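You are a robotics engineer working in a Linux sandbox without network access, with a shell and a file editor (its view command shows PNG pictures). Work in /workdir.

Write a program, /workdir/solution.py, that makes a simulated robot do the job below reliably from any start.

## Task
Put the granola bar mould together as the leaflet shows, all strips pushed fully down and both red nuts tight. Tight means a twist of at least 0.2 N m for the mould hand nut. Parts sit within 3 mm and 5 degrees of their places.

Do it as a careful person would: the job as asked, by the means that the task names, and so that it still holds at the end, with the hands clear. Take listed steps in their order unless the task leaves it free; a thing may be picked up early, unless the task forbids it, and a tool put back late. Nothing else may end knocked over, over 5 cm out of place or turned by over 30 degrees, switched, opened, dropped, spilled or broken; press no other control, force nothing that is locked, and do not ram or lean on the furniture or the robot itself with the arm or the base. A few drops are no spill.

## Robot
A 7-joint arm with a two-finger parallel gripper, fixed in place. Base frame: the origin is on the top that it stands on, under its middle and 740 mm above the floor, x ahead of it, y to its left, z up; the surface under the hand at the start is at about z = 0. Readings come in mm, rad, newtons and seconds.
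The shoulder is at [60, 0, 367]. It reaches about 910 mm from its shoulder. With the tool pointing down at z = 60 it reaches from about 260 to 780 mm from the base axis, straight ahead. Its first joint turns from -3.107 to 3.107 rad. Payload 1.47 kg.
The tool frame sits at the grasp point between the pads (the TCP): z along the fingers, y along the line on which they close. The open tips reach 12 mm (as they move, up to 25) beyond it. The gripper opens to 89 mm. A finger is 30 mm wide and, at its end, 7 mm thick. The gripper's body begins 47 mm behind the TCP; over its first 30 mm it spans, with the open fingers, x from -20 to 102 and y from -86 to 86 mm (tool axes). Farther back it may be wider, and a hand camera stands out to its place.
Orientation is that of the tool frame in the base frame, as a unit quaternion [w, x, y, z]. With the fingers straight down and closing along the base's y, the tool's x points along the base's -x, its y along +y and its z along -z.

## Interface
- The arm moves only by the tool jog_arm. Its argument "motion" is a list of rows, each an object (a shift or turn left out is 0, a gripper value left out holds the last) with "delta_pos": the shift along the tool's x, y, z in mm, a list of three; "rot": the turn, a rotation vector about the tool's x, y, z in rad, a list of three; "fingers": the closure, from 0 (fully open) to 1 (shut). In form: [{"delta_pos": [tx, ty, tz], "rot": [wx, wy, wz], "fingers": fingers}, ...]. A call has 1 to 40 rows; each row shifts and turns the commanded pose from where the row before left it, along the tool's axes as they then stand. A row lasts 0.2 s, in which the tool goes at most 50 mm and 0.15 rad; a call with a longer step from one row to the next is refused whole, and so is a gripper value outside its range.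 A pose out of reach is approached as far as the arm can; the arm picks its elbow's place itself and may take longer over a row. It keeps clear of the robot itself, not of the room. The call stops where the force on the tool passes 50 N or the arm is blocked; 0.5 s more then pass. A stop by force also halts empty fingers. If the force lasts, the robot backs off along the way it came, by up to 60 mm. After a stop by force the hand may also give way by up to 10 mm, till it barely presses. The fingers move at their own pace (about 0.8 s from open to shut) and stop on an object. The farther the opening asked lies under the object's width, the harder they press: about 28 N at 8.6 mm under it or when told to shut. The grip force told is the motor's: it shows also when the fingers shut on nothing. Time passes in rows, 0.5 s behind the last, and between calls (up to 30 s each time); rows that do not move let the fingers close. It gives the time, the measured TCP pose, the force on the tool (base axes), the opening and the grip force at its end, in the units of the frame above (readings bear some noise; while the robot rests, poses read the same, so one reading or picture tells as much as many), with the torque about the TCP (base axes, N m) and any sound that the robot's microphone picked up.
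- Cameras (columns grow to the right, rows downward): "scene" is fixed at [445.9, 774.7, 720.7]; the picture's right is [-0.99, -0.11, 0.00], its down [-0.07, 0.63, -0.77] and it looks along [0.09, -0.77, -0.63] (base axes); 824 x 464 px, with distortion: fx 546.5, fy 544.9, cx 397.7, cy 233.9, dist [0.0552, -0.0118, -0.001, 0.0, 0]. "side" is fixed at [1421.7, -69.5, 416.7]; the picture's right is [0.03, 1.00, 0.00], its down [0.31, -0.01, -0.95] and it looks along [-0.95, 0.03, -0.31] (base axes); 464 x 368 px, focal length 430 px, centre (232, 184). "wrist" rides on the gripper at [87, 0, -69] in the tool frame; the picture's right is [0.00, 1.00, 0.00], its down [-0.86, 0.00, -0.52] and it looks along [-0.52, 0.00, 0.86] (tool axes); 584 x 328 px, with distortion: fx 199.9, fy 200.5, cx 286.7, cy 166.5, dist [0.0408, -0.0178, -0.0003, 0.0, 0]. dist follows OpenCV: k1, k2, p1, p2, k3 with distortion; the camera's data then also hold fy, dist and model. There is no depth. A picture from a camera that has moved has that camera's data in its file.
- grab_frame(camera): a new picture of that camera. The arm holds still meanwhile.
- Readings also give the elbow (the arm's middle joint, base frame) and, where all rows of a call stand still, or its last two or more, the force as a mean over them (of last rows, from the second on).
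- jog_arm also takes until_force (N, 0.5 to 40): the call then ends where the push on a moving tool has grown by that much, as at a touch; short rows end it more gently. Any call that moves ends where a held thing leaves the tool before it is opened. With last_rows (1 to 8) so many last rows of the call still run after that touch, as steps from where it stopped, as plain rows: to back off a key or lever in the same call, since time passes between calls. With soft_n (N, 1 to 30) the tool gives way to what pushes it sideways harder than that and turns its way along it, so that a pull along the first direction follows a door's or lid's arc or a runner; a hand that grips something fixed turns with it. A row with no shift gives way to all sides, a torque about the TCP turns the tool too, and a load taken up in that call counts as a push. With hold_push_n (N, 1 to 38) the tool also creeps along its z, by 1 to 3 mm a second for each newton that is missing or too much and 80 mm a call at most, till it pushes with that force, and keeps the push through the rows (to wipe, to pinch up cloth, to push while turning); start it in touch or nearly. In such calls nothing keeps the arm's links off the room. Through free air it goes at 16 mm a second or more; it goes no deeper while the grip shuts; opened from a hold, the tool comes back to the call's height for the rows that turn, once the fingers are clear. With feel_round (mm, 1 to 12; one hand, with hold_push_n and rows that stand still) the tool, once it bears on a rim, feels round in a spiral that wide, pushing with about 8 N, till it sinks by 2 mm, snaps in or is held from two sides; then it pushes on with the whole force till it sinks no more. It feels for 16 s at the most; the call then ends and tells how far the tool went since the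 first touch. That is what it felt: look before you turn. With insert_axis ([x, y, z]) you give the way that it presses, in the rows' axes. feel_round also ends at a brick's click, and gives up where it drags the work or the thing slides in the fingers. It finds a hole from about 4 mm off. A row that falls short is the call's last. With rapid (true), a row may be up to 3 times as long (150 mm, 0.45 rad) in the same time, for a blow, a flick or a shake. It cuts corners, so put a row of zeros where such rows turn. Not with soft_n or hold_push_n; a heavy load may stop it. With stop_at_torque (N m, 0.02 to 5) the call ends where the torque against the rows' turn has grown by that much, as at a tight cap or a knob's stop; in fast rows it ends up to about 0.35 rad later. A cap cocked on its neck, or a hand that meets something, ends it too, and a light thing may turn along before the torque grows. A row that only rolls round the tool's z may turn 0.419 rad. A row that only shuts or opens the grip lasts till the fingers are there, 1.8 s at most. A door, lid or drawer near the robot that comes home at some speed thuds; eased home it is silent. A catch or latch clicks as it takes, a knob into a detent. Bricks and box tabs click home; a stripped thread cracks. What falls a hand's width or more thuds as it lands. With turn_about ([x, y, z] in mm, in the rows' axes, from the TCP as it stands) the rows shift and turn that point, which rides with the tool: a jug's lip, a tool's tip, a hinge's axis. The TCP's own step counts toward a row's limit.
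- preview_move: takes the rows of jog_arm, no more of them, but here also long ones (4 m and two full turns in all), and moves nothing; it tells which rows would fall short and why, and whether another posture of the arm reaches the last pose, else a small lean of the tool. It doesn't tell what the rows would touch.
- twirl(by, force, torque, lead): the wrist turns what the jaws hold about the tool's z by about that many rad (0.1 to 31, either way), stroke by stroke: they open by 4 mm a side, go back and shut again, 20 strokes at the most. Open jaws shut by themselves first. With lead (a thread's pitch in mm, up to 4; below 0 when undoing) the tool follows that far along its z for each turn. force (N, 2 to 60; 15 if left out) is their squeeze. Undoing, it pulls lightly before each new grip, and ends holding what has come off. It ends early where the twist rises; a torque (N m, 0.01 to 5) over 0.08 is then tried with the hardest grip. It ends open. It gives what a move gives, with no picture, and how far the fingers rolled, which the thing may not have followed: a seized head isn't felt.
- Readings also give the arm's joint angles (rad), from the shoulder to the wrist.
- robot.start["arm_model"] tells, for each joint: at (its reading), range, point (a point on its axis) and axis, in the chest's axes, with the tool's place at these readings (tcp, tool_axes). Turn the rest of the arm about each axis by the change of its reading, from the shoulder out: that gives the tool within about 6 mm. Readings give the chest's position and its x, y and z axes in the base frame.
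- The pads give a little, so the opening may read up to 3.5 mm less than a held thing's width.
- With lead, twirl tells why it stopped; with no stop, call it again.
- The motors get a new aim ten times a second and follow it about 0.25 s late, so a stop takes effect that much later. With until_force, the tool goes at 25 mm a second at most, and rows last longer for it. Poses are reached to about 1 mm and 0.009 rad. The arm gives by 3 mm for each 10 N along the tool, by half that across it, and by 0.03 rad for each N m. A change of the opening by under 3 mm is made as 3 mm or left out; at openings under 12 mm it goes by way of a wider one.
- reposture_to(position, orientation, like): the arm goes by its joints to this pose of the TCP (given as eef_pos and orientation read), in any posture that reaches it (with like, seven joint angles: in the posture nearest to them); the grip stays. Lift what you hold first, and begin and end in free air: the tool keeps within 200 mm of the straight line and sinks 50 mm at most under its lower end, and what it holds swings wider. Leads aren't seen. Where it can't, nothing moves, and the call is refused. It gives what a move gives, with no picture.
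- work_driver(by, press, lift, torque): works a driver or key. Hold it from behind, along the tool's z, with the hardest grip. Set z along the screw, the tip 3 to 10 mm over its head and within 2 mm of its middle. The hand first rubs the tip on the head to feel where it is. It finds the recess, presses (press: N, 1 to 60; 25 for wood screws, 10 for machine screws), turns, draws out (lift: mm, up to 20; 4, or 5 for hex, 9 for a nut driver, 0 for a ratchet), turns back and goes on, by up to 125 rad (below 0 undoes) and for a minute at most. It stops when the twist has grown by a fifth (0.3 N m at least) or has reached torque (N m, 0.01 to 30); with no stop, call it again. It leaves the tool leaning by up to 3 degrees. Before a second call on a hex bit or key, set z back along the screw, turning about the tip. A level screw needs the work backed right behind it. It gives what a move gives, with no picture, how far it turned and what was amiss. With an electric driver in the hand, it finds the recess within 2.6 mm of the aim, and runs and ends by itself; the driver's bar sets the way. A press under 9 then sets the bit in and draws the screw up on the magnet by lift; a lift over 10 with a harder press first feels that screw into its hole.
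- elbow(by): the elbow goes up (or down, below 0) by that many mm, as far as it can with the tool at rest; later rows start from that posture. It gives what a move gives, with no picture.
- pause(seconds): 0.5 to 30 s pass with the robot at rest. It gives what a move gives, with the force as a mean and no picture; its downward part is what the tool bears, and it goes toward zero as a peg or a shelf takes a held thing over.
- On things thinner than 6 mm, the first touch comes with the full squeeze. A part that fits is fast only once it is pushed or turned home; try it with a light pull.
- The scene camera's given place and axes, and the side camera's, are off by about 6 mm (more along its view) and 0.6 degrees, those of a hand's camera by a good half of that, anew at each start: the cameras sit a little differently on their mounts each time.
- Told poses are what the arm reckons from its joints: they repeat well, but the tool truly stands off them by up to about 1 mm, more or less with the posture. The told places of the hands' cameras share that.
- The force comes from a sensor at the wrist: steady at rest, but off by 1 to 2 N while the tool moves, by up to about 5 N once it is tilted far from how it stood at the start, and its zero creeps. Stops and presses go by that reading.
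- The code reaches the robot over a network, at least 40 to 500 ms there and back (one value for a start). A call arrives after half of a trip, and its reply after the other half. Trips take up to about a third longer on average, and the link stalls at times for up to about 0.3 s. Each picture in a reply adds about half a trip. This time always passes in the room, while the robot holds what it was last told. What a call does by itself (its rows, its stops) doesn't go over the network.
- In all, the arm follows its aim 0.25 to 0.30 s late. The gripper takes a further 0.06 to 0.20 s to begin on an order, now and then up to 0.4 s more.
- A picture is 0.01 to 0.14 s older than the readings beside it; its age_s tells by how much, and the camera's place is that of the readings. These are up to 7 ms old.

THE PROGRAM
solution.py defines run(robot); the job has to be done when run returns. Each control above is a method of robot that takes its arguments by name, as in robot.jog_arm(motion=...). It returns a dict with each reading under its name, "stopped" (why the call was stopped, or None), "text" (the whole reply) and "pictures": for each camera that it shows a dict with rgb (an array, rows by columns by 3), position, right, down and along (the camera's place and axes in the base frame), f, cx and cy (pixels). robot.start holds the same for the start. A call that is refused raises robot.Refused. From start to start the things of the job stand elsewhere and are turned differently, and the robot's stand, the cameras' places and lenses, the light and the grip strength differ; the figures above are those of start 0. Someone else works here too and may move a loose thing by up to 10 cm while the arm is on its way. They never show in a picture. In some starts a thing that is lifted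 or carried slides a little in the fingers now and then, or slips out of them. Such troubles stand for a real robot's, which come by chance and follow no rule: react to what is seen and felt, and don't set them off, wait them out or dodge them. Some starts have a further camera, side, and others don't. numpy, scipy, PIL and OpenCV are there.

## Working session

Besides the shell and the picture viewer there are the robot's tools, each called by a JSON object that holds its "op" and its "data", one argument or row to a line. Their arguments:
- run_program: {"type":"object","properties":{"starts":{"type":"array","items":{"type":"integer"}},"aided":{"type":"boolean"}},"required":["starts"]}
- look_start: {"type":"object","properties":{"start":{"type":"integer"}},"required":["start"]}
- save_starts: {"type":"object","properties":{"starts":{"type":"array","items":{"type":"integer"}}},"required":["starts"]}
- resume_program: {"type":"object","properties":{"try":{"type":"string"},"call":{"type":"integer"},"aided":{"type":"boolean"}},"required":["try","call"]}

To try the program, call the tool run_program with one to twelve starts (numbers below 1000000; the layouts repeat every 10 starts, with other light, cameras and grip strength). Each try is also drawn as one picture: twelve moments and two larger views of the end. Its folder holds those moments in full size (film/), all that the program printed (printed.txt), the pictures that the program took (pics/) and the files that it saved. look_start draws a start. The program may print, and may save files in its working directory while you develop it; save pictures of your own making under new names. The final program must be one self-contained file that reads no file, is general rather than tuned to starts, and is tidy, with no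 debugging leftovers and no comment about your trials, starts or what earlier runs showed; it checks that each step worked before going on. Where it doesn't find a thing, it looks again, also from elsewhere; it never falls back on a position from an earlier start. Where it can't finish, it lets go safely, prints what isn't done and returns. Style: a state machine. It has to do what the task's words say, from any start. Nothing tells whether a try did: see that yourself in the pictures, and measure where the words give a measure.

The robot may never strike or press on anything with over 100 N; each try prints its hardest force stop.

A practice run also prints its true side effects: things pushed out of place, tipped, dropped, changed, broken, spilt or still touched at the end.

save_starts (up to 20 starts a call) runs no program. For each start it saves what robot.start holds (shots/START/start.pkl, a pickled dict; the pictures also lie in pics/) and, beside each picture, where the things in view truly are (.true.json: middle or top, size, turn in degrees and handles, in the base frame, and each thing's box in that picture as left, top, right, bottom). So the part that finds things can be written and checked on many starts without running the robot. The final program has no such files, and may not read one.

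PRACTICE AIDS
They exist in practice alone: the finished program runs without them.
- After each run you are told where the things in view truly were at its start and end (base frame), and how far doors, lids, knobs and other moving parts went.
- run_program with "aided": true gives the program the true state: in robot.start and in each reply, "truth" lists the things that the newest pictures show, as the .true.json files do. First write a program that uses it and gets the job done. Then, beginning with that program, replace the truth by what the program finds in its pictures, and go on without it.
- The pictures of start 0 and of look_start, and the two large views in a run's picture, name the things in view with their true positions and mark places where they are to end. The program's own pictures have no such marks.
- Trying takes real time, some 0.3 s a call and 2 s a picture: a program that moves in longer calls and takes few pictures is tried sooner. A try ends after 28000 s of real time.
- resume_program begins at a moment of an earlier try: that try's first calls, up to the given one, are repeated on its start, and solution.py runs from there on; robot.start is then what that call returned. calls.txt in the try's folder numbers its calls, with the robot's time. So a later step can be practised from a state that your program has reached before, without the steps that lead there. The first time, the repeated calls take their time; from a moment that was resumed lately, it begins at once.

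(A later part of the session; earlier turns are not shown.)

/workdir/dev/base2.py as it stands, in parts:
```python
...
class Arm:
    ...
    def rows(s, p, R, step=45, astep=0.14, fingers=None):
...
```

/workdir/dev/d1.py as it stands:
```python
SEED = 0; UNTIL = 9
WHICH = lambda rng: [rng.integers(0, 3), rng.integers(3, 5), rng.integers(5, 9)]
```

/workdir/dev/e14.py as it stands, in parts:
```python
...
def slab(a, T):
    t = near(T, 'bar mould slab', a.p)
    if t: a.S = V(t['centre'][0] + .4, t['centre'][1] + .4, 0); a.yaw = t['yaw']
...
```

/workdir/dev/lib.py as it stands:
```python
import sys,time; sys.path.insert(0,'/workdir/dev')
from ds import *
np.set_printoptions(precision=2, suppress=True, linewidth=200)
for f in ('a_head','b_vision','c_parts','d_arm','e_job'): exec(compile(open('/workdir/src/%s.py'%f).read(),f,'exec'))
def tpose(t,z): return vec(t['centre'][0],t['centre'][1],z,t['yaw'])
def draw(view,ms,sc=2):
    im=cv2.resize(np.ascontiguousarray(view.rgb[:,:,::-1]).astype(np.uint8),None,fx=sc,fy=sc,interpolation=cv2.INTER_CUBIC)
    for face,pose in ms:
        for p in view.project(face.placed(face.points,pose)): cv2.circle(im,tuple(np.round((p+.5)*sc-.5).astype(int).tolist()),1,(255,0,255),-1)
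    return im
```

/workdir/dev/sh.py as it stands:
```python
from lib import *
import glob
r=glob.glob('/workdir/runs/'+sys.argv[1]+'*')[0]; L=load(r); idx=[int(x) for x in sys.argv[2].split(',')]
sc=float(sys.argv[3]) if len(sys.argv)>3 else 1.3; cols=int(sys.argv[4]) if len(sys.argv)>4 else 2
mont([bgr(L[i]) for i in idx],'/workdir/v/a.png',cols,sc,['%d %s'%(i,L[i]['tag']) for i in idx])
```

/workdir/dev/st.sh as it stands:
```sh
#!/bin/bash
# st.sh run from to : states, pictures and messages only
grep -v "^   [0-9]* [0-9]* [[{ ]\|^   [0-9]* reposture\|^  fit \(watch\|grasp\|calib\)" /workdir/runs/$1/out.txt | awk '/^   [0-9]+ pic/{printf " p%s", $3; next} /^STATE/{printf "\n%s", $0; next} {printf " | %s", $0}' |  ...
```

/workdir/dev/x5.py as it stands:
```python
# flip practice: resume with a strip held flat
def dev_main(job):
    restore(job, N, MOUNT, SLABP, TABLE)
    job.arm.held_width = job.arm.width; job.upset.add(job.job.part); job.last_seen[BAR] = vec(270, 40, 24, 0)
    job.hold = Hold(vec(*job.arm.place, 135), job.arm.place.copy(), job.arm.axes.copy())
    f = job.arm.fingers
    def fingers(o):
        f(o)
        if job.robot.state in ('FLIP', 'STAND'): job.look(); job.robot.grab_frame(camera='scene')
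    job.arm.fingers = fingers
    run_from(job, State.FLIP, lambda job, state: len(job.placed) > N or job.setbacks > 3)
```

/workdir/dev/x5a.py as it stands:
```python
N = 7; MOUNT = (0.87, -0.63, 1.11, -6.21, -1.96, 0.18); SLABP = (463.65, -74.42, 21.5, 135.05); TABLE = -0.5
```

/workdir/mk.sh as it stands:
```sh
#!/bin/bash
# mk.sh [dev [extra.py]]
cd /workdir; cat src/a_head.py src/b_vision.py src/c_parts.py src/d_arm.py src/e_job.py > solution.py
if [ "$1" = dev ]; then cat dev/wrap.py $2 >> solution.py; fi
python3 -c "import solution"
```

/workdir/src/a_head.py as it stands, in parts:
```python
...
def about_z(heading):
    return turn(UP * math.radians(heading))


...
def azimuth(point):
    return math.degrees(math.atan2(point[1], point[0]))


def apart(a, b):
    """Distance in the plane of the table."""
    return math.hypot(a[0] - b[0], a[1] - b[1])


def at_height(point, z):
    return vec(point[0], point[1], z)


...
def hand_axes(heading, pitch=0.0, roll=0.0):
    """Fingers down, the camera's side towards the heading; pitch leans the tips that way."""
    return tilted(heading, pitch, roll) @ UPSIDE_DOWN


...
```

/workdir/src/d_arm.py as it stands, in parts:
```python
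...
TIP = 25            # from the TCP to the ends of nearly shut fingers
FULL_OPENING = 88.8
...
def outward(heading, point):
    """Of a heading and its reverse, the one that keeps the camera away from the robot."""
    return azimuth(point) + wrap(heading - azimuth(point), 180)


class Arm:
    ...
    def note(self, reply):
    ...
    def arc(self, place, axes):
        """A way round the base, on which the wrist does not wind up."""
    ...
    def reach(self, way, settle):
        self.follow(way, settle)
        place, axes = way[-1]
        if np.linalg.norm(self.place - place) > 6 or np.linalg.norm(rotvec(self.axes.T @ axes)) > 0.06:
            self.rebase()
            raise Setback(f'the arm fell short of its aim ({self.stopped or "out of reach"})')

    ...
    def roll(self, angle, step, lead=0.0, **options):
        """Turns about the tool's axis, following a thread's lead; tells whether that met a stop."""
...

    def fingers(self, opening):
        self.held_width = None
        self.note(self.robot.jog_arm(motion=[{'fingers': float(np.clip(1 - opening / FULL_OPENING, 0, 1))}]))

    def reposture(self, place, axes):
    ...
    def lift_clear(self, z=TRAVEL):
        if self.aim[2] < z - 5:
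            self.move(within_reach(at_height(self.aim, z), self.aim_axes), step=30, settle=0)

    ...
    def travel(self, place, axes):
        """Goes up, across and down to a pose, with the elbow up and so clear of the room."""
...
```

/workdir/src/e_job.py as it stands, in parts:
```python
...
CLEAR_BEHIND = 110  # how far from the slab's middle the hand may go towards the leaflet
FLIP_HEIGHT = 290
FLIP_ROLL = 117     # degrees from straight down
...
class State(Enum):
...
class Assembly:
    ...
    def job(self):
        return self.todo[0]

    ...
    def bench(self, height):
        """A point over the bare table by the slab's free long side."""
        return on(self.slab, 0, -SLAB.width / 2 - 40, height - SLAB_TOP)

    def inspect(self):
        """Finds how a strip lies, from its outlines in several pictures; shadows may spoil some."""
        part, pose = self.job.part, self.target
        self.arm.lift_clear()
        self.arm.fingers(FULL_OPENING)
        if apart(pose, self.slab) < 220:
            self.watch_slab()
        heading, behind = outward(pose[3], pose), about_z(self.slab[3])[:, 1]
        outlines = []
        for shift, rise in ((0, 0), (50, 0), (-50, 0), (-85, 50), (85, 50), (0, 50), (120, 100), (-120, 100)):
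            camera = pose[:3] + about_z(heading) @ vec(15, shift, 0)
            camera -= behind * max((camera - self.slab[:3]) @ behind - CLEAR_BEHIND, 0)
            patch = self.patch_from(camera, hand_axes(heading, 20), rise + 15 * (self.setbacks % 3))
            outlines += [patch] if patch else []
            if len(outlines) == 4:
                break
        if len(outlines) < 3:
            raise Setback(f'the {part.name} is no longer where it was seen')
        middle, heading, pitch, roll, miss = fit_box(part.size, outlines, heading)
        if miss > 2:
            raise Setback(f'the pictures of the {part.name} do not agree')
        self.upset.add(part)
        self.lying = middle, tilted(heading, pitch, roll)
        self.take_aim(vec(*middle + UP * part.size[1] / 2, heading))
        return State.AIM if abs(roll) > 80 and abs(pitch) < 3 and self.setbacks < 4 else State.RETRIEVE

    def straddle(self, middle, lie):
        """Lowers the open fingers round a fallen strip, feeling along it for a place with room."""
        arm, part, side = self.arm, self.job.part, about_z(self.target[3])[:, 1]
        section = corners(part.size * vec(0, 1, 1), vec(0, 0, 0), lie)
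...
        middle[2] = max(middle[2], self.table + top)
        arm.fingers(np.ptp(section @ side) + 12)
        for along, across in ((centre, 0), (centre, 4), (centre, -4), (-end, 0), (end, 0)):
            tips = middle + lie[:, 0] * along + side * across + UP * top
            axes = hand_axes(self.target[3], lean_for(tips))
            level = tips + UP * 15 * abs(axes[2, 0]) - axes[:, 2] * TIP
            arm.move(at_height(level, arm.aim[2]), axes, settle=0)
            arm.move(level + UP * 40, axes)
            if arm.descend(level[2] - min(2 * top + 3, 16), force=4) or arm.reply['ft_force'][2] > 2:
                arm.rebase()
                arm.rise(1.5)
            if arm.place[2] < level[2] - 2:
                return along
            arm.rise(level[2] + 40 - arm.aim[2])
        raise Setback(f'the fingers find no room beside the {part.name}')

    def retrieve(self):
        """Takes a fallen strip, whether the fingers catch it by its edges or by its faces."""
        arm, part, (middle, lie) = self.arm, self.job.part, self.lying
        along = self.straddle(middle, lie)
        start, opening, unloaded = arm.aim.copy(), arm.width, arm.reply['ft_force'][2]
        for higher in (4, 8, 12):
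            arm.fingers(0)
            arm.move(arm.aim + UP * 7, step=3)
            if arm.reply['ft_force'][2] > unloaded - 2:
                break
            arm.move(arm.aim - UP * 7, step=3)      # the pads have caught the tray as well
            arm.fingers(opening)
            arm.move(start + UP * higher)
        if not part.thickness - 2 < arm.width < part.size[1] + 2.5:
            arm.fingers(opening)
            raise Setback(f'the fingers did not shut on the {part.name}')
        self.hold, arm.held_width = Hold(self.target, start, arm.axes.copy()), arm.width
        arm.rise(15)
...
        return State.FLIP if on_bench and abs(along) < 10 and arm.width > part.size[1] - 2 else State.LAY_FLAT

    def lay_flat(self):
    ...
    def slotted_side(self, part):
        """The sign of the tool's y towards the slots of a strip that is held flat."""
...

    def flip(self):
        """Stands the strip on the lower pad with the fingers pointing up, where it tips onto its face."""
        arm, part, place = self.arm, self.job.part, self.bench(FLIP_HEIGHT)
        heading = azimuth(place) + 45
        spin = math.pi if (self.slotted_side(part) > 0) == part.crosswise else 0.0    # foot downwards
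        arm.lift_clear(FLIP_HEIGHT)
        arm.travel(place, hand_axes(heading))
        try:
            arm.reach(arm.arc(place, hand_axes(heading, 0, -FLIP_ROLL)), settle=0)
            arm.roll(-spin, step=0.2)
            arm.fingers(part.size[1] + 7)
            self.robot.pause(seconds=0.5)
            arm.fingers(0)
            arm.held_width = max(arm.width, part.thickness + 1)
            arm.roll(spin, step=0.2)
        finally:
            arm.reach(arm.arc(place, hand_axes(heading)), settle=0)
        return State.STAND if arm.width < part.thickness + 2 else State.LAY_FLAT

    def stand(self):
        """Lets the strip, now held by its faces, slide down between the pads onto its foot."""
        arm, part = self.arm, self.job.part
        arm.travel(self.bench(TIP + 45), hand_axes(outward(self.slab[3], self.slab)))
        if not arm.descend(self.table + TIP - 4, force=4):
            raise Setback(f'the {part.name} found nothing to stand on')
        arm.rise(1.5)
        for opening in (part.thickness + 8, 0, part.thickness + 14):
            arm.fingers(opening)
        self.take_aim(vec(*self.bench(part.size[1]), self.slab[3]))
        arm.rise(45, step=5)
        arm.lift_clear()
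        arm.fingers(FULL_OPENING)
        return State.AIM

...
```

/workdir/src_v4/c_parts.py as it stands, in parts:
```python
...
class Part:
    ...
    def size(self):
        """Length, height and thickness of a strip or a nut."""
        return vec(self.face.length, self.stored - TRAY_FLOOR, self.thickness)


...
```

View /workdir/v/a.png

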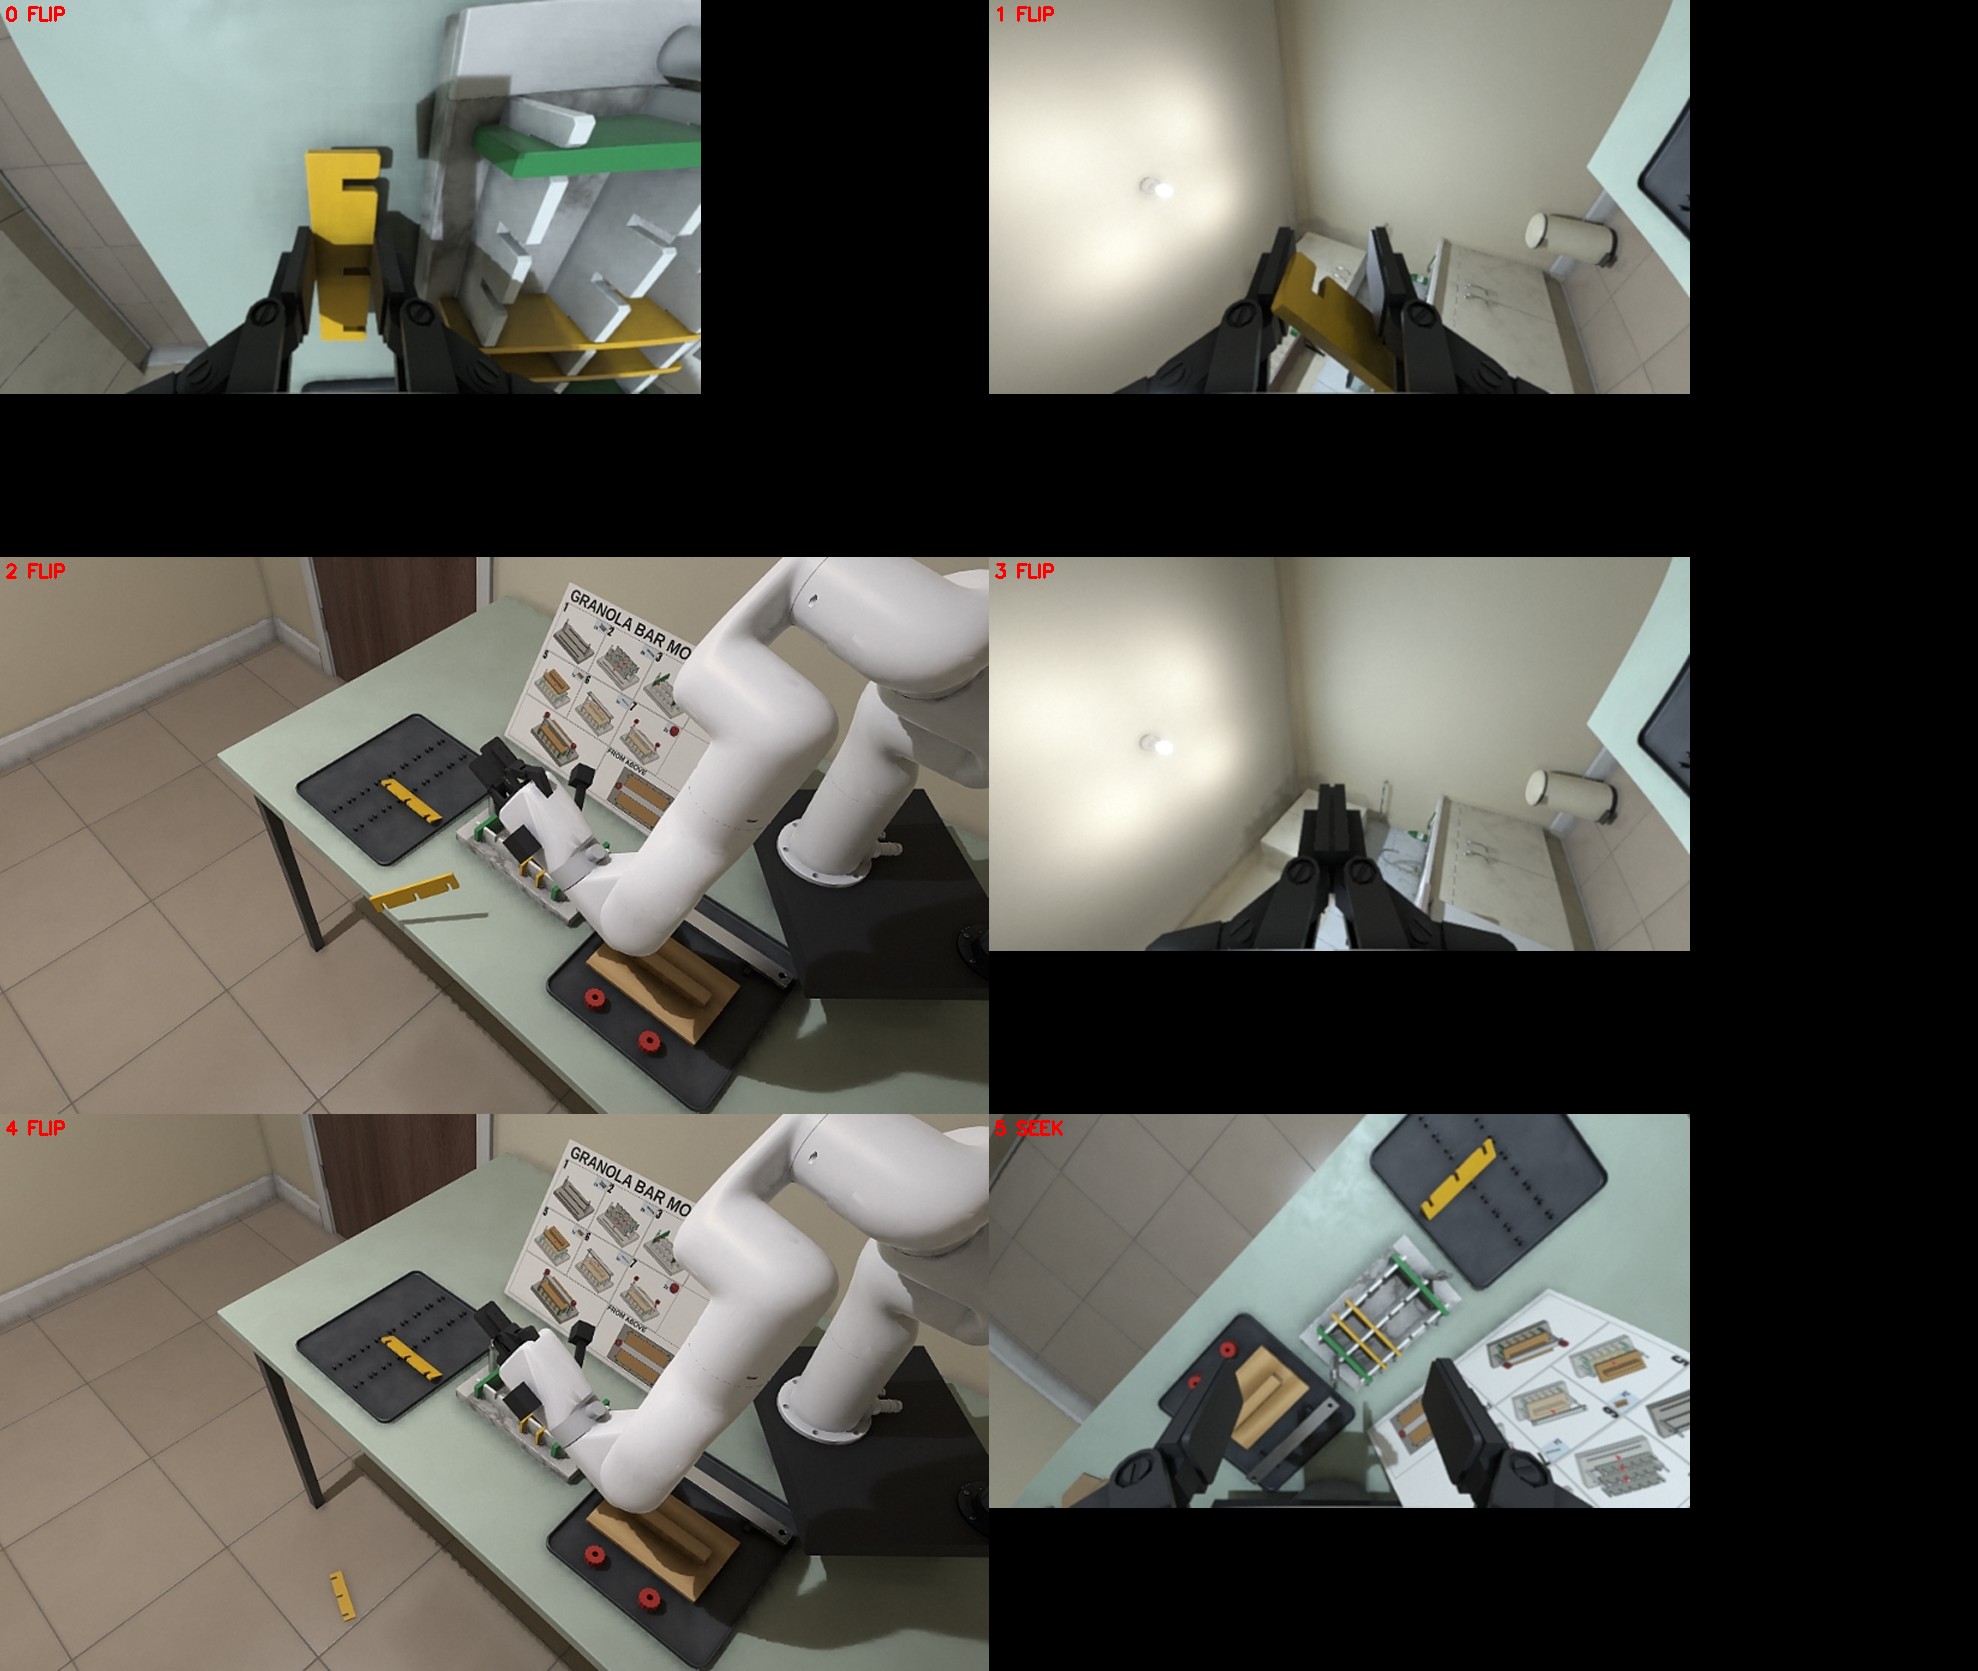

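```bash
cd /workdir; python3 - <<'EOF'
p='src/e_job.py'; s=open(p).read()
a=s.index('    def flip(self):'); b=s.index('    def stand(self):')
s=s[:a]+'''    def flip(self):
        """Stands the strip on the lower pad with the fingers pointing up, where it tips onto its face."""
        arm, part = self.arm, self.job.part
        place = at_height(self.slab[:3] + about_z(outward(self.slab[3], self.slab))[:, 0] * 170, FLIP_HEIGHT)
        heading = azimuth(place) + 45
        spin = math.pi if (self.slotted_side(part) > 0) == part.crosswise else 0.0    # foot downwards
        arm.lift_clear(FLIP_HEIGHT)
        arm.travel(place, hand_axes(heading))
        try:
            arm.reach(arm.arc(place, hand_axes(heading, 0, -FLIP_ROLL)), settle=0)
            arm.roll(-spin, step=0.2)
            for wait in (0, 1, 3):
                if arm.width > part.thickness + 2:
                    arm.loosen(part.size[1] + 6, wait)
            arm.held_width = max(arm.width, part.thickness + 1)
            arm.roll(spin, step=0.2)
        finally:
            arm.reach(arm.arc(place, hand_axes(heading)), settle=0)
        return State.STAND if arm.width < part.thickness + 2 else State.LAY_FLAT

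'''+s[b:]
s=s.replace("FLIP_HEIGHT = 290","FLIP_HEIGHT = 275")
s=s.replace("top, centre, end = section[:, 2].max(), (0, -6, 6)[self.setbacks % 3], part.size[0] / 2 - 4","top, end = section[:, 2].max(), part.size[0] / 2 - 4\n        centre = 0 if self.on_bench(middle) else (0, -12, 12)[self.setbacks % 3]")
s=s.replace("""        on_bench = start[2] < self.table + TIP + 3 and apart(middle, self.bench(0)) < 80
        return State.FLIP if on_bench and abs(along) < 10 and arm.width > part.size[1] - 2 else State.LAY_FLAT
""","""        by_the_tips = start[2] < self.table + TIP + 3 and arm.width > part.size[1] - 2
        return State.FLIP if self.on_bench(middle) and by_the_tips and along == 0 else State.LAY_FLAT
""")
s=s.replace('''    def inspect(self):''','''    def on_bench(self, point):
        return apart(point, self.bench(0)) < 80

    def inspect(self):''')
open(p,'w').write(s)
p='src/d_arm.py'; s=open(p).read()
s=s.replace('''    def fingers(self, opening):
        self.held_width = None
        self.note(self.robot.jog_arm(motion=[{'fingers': float(np.clip(1 - opening / FULL_OPENING, 0, 1))}]))
''','''    def fingers(self, opening, then=()):
        self.held_width = None
        self.note(self.robot.jog_arm(motion=[{'fingers': float(np.clip(1 - opening / FULL_OPENING, 0, 1))}, *then]))

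    def loosen(self, opening, rows):
        """Opens the fingers, and shuts them again after so many rows."""
        self.fingers(opening, then=[{}] * rows + [{'fingers': 1.0}])
''')
open(p,'w').write(s)
EOF
sed -i 's/    def fingers(o):/    def fingers(o, **k):/; s/        f(o)$/        f(o, **k)/; s/job.look(); job.robot.grab_frame(camera=.scene.)/job.look()/' dev/x5.py; sed -i 's/len(job.placed) > N or/len(job.placed) > N + 1 or/' dev/x5.py
./mk.sh dev "dev/x5.py dev/x5a.py"
```

```text
(no output)
```

{"op": "resume_program", "data": {
  "try": "033_start44",
  "call": 909
}}

```text
start 44: the program ran to its end; ended at 1920 s after 156 calls; force stops 1, the hardest at 50 N; side effects: none; picture: runs/036_start44/film.png
truly, at the start (base frame, mm): end wall middle [779.0, -160.0, 19.0], turned 137.0 degrees; bar divider middle [758.0, -183.0, 19.0], turned 137.0 degrees; end wall middle [736.0, -205.0, 19.0], turned 137.0 degrees; bar divider middle [715.0, -228.0, 19.0], turned 137.0 degrees; bar divider middle [694.0, -250.0, 19.0], turned 137.0 degrees; bar divider middle [673.0, -273.0, 19.0], turned 137.0 degrees; long rail middle [651.0, -296.0, 22.0], turned 137.0 degrees; long rail middle [630.0, -318.0, 22.0], turned 137.0 degrees; long rail middle [609.0, -341.0, 22.0], turned 137.0 degrees; pressing plate middle [303.0, 154.0, 21.0], turned 137.0 degrees; clamp bar middle [216.0, 85.0, 20.0], turned 137.0 degrees; mould hand nut middle [403.0, 195.0, 14.0], turned 137.0 degrees; mould hand nut middle [337.0, 257.0, 14.0], turned 137.0 degrees; bar mould slab middle [463.0, -74.0, 53.0], turned 135.0 degrees; bar mould fittings tray middle [278.0, 150.0, 8.0], turned 137.0 degrees
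truly, at the end (base frame, mm): end wall middle [522.0, -133.0, 37.0], turned -135.0 degrees; bar divider middle [451.0, -62.0, 37.0], turned -135.0 degrees; end wall middle [404.0, -14.0, 37.0], turned -135.0 degrees; bar divider middle [475.0, -86.0, 37.0], turned -135.0 degrees; bar divider middle [428.0, -39.0, 37.0], turned -135.0 degrees; bar divider middle [498.0, -108.0, 37.0], turned -135.0 degrees; long rail middle [463.0, -73.0, 34.0], turned 135.0 degrees; long rail middle [500.0, -37.0, 34.0], turned 135.0 degrees; long rail middle [426.0, -110.0, 34.0], turned 135.0 degrees; pressing plate middle [303.0, 154.0, 21.0], turned 137.0 degrees; clamp bar middle [216.0, 85.0, 20.0], turned 137.0 degrees; mould hand nut middle [403.0, 195.0, 14.0], turned 137.0 degrees; mould hand nut middle [337.0, 257.0, 14.0], turned 137.0 degrees; bar mould slab middle [463.0, -74.0, 53.0], turned 135.0 degrees; bar mould leaflet middle [303.0, -283.0, 133.0], turned 133.0 degrees; bar mould parts tray middle [706.0, -240.0, 7.0], turned 135.0 degrees
```

```bash
cd /workdir; dev/st.sh 036_start44; grep -n -B8 -A6 "passed its limit" runs/036_start44/out.txt | cut -c1-190; head -40 runs/036_start44/out.txt | cut -c1-150; cd dev; python3 sh.py 036_start44 0,1,2,3,4,5 1.2 3
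```

```text
1: 
2: FLIP divider call 0 p0 | dips [(181.050390625), (9.762890625000004)] p1
3: STAND divider call 9 p2 p3 p4 p5
4: AIM divider call 23 [544.9 6.97 29.5 135.05] p6
5: GRASP divider call 25 [534.73 17.26 28.67 135.23] p7
6: CARRY divider call 32 p8
7: SEAT divider call 35 
8: CHECK divider call 42 | divider is in place
9: SEEK divider call 48 p9
10: INSPECT divider call 53 [ 687.3 -190.46 13.5 135. ] p10 p11 p12 p13 | box [ 685.17 -189.25 14.83] [-44.71 1.56 25.56 0.3 ] [0.36, 0.38, 0.35, 0.28]
11: RETRIEVE divider call 69 
12: LAY_FLAT divider call 76 
13: INSPECT divider call 83 [545.03 6.96 13.5 -44.95] p14 p15 p16 p17 p18 | box [548.72 11.77 4.35] [-43.35 -0.06 -8.22 0.32] [0.2, 0.19, 0.18, 0.15]
14: RETRIEVE divider call 100 
15: FLIP divider call 108 p19 | dips [(0.9167968749999886), (155.61015625000002)] p20
16: STAND divider call 117 p21 p22 p23 p24
17: AIM divider call 131 [545.01 6.87 29.5 135.05] p25
18: GRASP divider call 133 [540.94 10.72 28.3 135.25] p26
19: CARRY divider call 140 p27
20: SEAT divider call 143 
21: CHECK divider call 150 | divider is in place
81-   68 3  [597.0, -219.9, 169.7] F [0.4, -0.9, 0.1] Tz 0.03 w 88.8 t 1757.9 J [ -8  25 -14 120 -10  18  34]  
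82-   69 pic 13
83-  box [ 685.17 -189.25   14.83] [-44.71   1.56  25.56   0.3 ] [0.36, 0.38, 0.35, 0.28]
84-STATE RETRIEVE divider call 69 
85-   70 1  [597.1, -219.9, 169.9] F [0.4, -0.8, 0.0] Tz 0.03 w 40.8 t 1759.9 J [ -8  25 -14 120 -10  18  34]  
86-   71 3  [685.3, -189.5, 169.4] F [0.0, -1.0, -0.6] Tz -0.01 w 40.8 t 1761.5 J [-15  46  -3  76   2  58  26]  
87-   72 5  [685.8, -189.6, 88.2] F [0.3, -1.1, 0.1] Tz 0.02 w 40.8 t 1763.3 J [-15  54  -3  77   3  50  26]  
88-   73 38 {'until_force': 4} [685.4, -190.1, 31.7] F [0.4, -0.9, -0.1] Tz 0.02 w 40.8 t 1771.6 J [-15  61  -3  74   3  45  26]  
89:   74 1  [686.4, -190.5, 34.5] F [0.9, -2.0, 3.3] Tz 0.02 w 4.8 t 1773.0 J [-15  61  -3  74   3  46  26] stopped in row 1: the force on the tool passed its limit at 50 N (the readi 
90-   75 5  [685.0, -190.0, 39.6] F [0.3, -1.0, -0.3] Tz 0.0 w 4.8 t 1774.7 J [-15  59  -3  75   3  46  26]  
91-   76 2  [685.0, -190.4, 54.2] F [0.3, -0.6, -0.5] Tz 0.01 w 4.8 t 1775.8 J [-15  58  -3  76   3  47  26]  
92-STATE LAY_FLAT divider call 76 
93-   77 5  [685.6, -189.4, 179.3] F [0.3, -0.8, -0.4] Tz 0.01 w 4.8 t 1777.5 J [-14  45  -3  76   3  59  26]  
94-   78 9  [552.8, 12.8, 179.8] F [0.9, -1.5, -0.6] Tz -0.1 w 4.8 t 1780.0 J [ 14  30  -7 101 -12  70  58]  
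95-   79 5  [552.2, 14.7, 72.6] F [0.5, -1.2, -0.5] Tz -0.07 w 4.8 t 1781.8 J [ 14  42  -7 101 -12  58  61]  
STATE FLIP divider call 0 
   1 pic 0
  dips [np.float64(181.050390625), np.float64(9.762890625000004)]
   2 8  [568.6, -10.1, 275.5] F [0.2, -0.8, -0.2] Tz 0.0 w 30.0 t 1638.9 J [ 17  11 -20 113   4  57  45]  
   3 12  [583.7, -195.0, 275.2] F [0.5, -0.6, -0.2] Tz 0.0 w 30.0 t 1642.0 J [ -6  20 -16 100   7  60 -51]  
   4 15  [583.8, -194.3, 275.4] F [2.2, 0.0, -0.9] Tz -0.31 w 30.0 t 1645.8 J [  35   51  -32  121 -103   91   83]  
   5 16  [583.3, -194.7, 275.2] F [2.2, -0.1, -1.2] Tz -0.29 w 30.0 t 1649.8 J [ 41  54 -39 121 -99  85 -96]  
   6 2  [583.5, -194.6, 275.2] F [2.1, 0.0, -1.0] Tz -0.29 w 4.8 t 1651.5 J [ 41  54 -39 121 -99  85 -96]  
   7 pic 1
   8 16  [583.6, -194.6, 274.3] F [2.0, 0.0, -0.7] Tz -0.29 w 4.8 t 1655.7 J [  35   51  -33  122 -103   90   84]  
   9 15  [583.4, -194.5, 274.4] F [0.5, -0.3, -0.2] Tz 0.0 w 4.8 t 1659.6 J [ -5  20 -18 101   7  60 -52]  
STATE STAND divider call 9 
   10 11  [543.9, 7.0, 179.7] F [0.3, -0.8, -0.3] Tz 0.0 w 4.8 t 1662.5 J [ 20  16 -20 124   8  41  40]  
   11 5  [544.4, 6.6, 69.0] F [0.1, -0.7, 0.1] Tz 0.01 w 4.8 t 1664.2 J [ 18  32 -16 124  18  26  32]  
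   12 33 {'until_force': 4} [545.6, 6.9, 24.8] F [0.2, -0.4, 0.4] Tz 0.01 w 4.8 t 1671.3 J [ 15  39 -12 122  21  21  30] stopped in row 32: the force 
   13 1  [545.5, 6.9, 25.7] F [0.4, -0.7, 0.0] Tz 0.01 w 4.8 t 1672.2 J [ 15  39 -12 122  21  21  31]  
   14 1  [545.6, 6.7, 26.7] F [0.1, -0.9, -0.1] Tz 0.02 w 12.7 t 1673.4 J [ 15  38 -12 122  21  22  31]  
   15 pic 2
   16 1  [545.6, 6.7, 26.6] F [0.1, -1.0, -0.1] Tz 0.02 w 4.8 t 1674.9 J [ 15  38 -12 122  21  22  31]  
   17 pic 3
   18 1  [545.6, 6.7, 26.5] F [0.1, -1.0, -0.1] Tz 0.02 w 18.7 t 1676.5 J [ 15  38 -12 122  21  22  31]  
   19 pic 4
   20 9  [545.5, 6.7, 71.2] F [0.3, -0.9, 0.0] Tz 0.0 w 18.7 t 1679.3 J [ 17  31 -16 124  18  27  33]  
   21 4  [545.3, 6.5, 179.9] F [0.3, -0.8, 0.1] Tz 0.01 w 18.7 t 1680.8 J [ 22  16 -22 124   9  41  39]  
   22 1  [545.6, 6.4, 179.9] F [0.2, -0.7, 0.2] Tz 0.01 w 88.8 t 1682.5 J [ 22  16 -22 124   9  41  39]  
   23 pic 5
STATE AIM divider call 23 [544.9    6.97  29.5  135.05]
   24 3  [527.0, 25.5, 180.1] F [0.2, -0.6, -0.2] Tz 0.01 w 88.8 t 1684.2 J [ 24  13 -21 128   8  40  43]  
   25 pic 6
STATE GRASP divider call 25 [534.73  17.26  28.67 135.23]
   26 1  [527.1, 25.5, 180.0] F [0.4, -0.6, -0.1] Tz 0.0 w 21.1 t 1686.2 J [ 24  13 -21 128   8  40  43]  
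   27 1  [517.3, 34.6, 180.1] F [0.0, -0.4, -0.1] Tz 0.01 w 21.1 t 1687.1 J [ 25  12 -21 130   7  39  44]  
   28 5  [516.1, 35.1, 88.7] F [0.3, -0.6, -0.4] Tz 0.02 w 21.1 t 1688.8 J [ 22  25 -16 131  15  26  38]  
   29 18 {'until_force': 7} [517.3, 35.1, 37.0] F [0.5, -0.6, 0.1] Tz 0.01 w 21.1 t 1693.2 J [ 18  34 -11 129  19  19  35]  
   30 1  [517.2, 35.0, 36.9] F [0.3, -0.6, 0.0] Tz 0.01 w 4.8 t 1694.5 J [ 18  34 -12 129  19  19  35]  
   31 pic 7
  fit grasp [535.    16.88  28.4  135.02] [0.73 0.82 1.   1.  ] 
   32 2  [516.0, 34.8, 58.5] F [0.2, -0.5, -0.4] Tz 0.01 w 4.8 t 1695.9 J [ 20  30 -13 130  18  22  36]  
STATE CARRY divider call 32 
   33 5  [516.5, 34.4, 181.5] F [0.5, -0.8, -0.1] Tz 0.01 w 4.8 t 1697.6 J [ 25  11 -21 130   6  39  45]  
```

View /workdir/v/a.png

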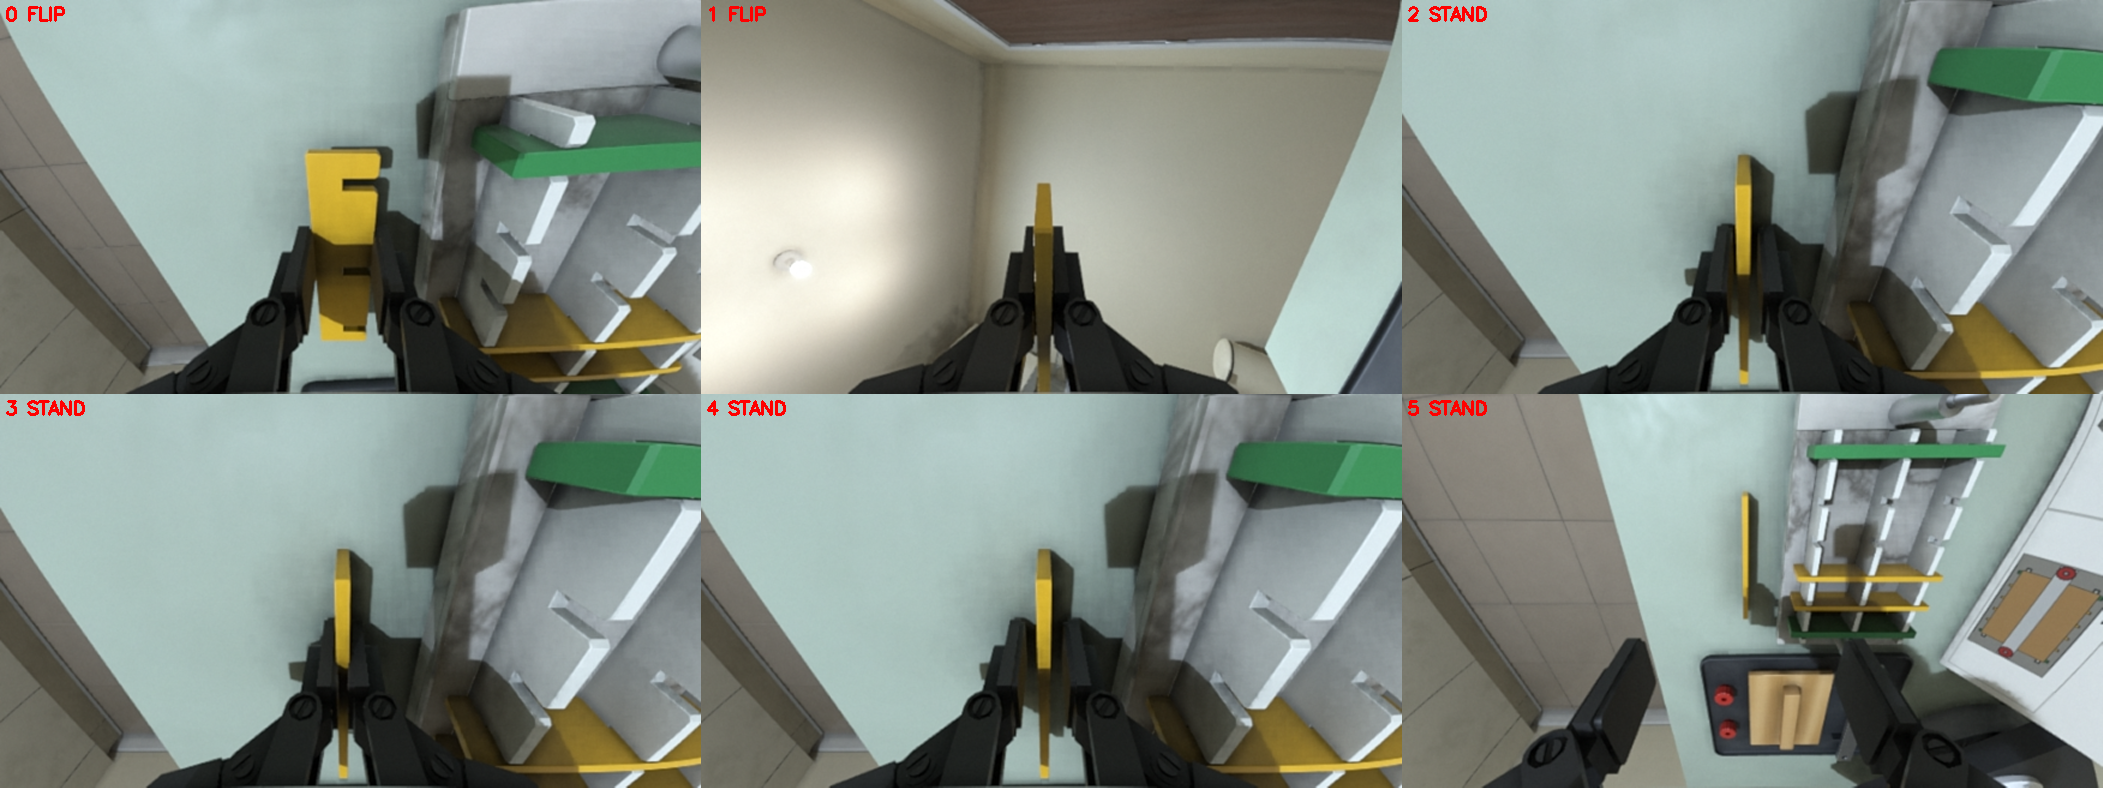

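```bash
cd /workdir; ./mk.sh dev "dev/drop.py dev/d1.py"
```

```text
(no output)
```

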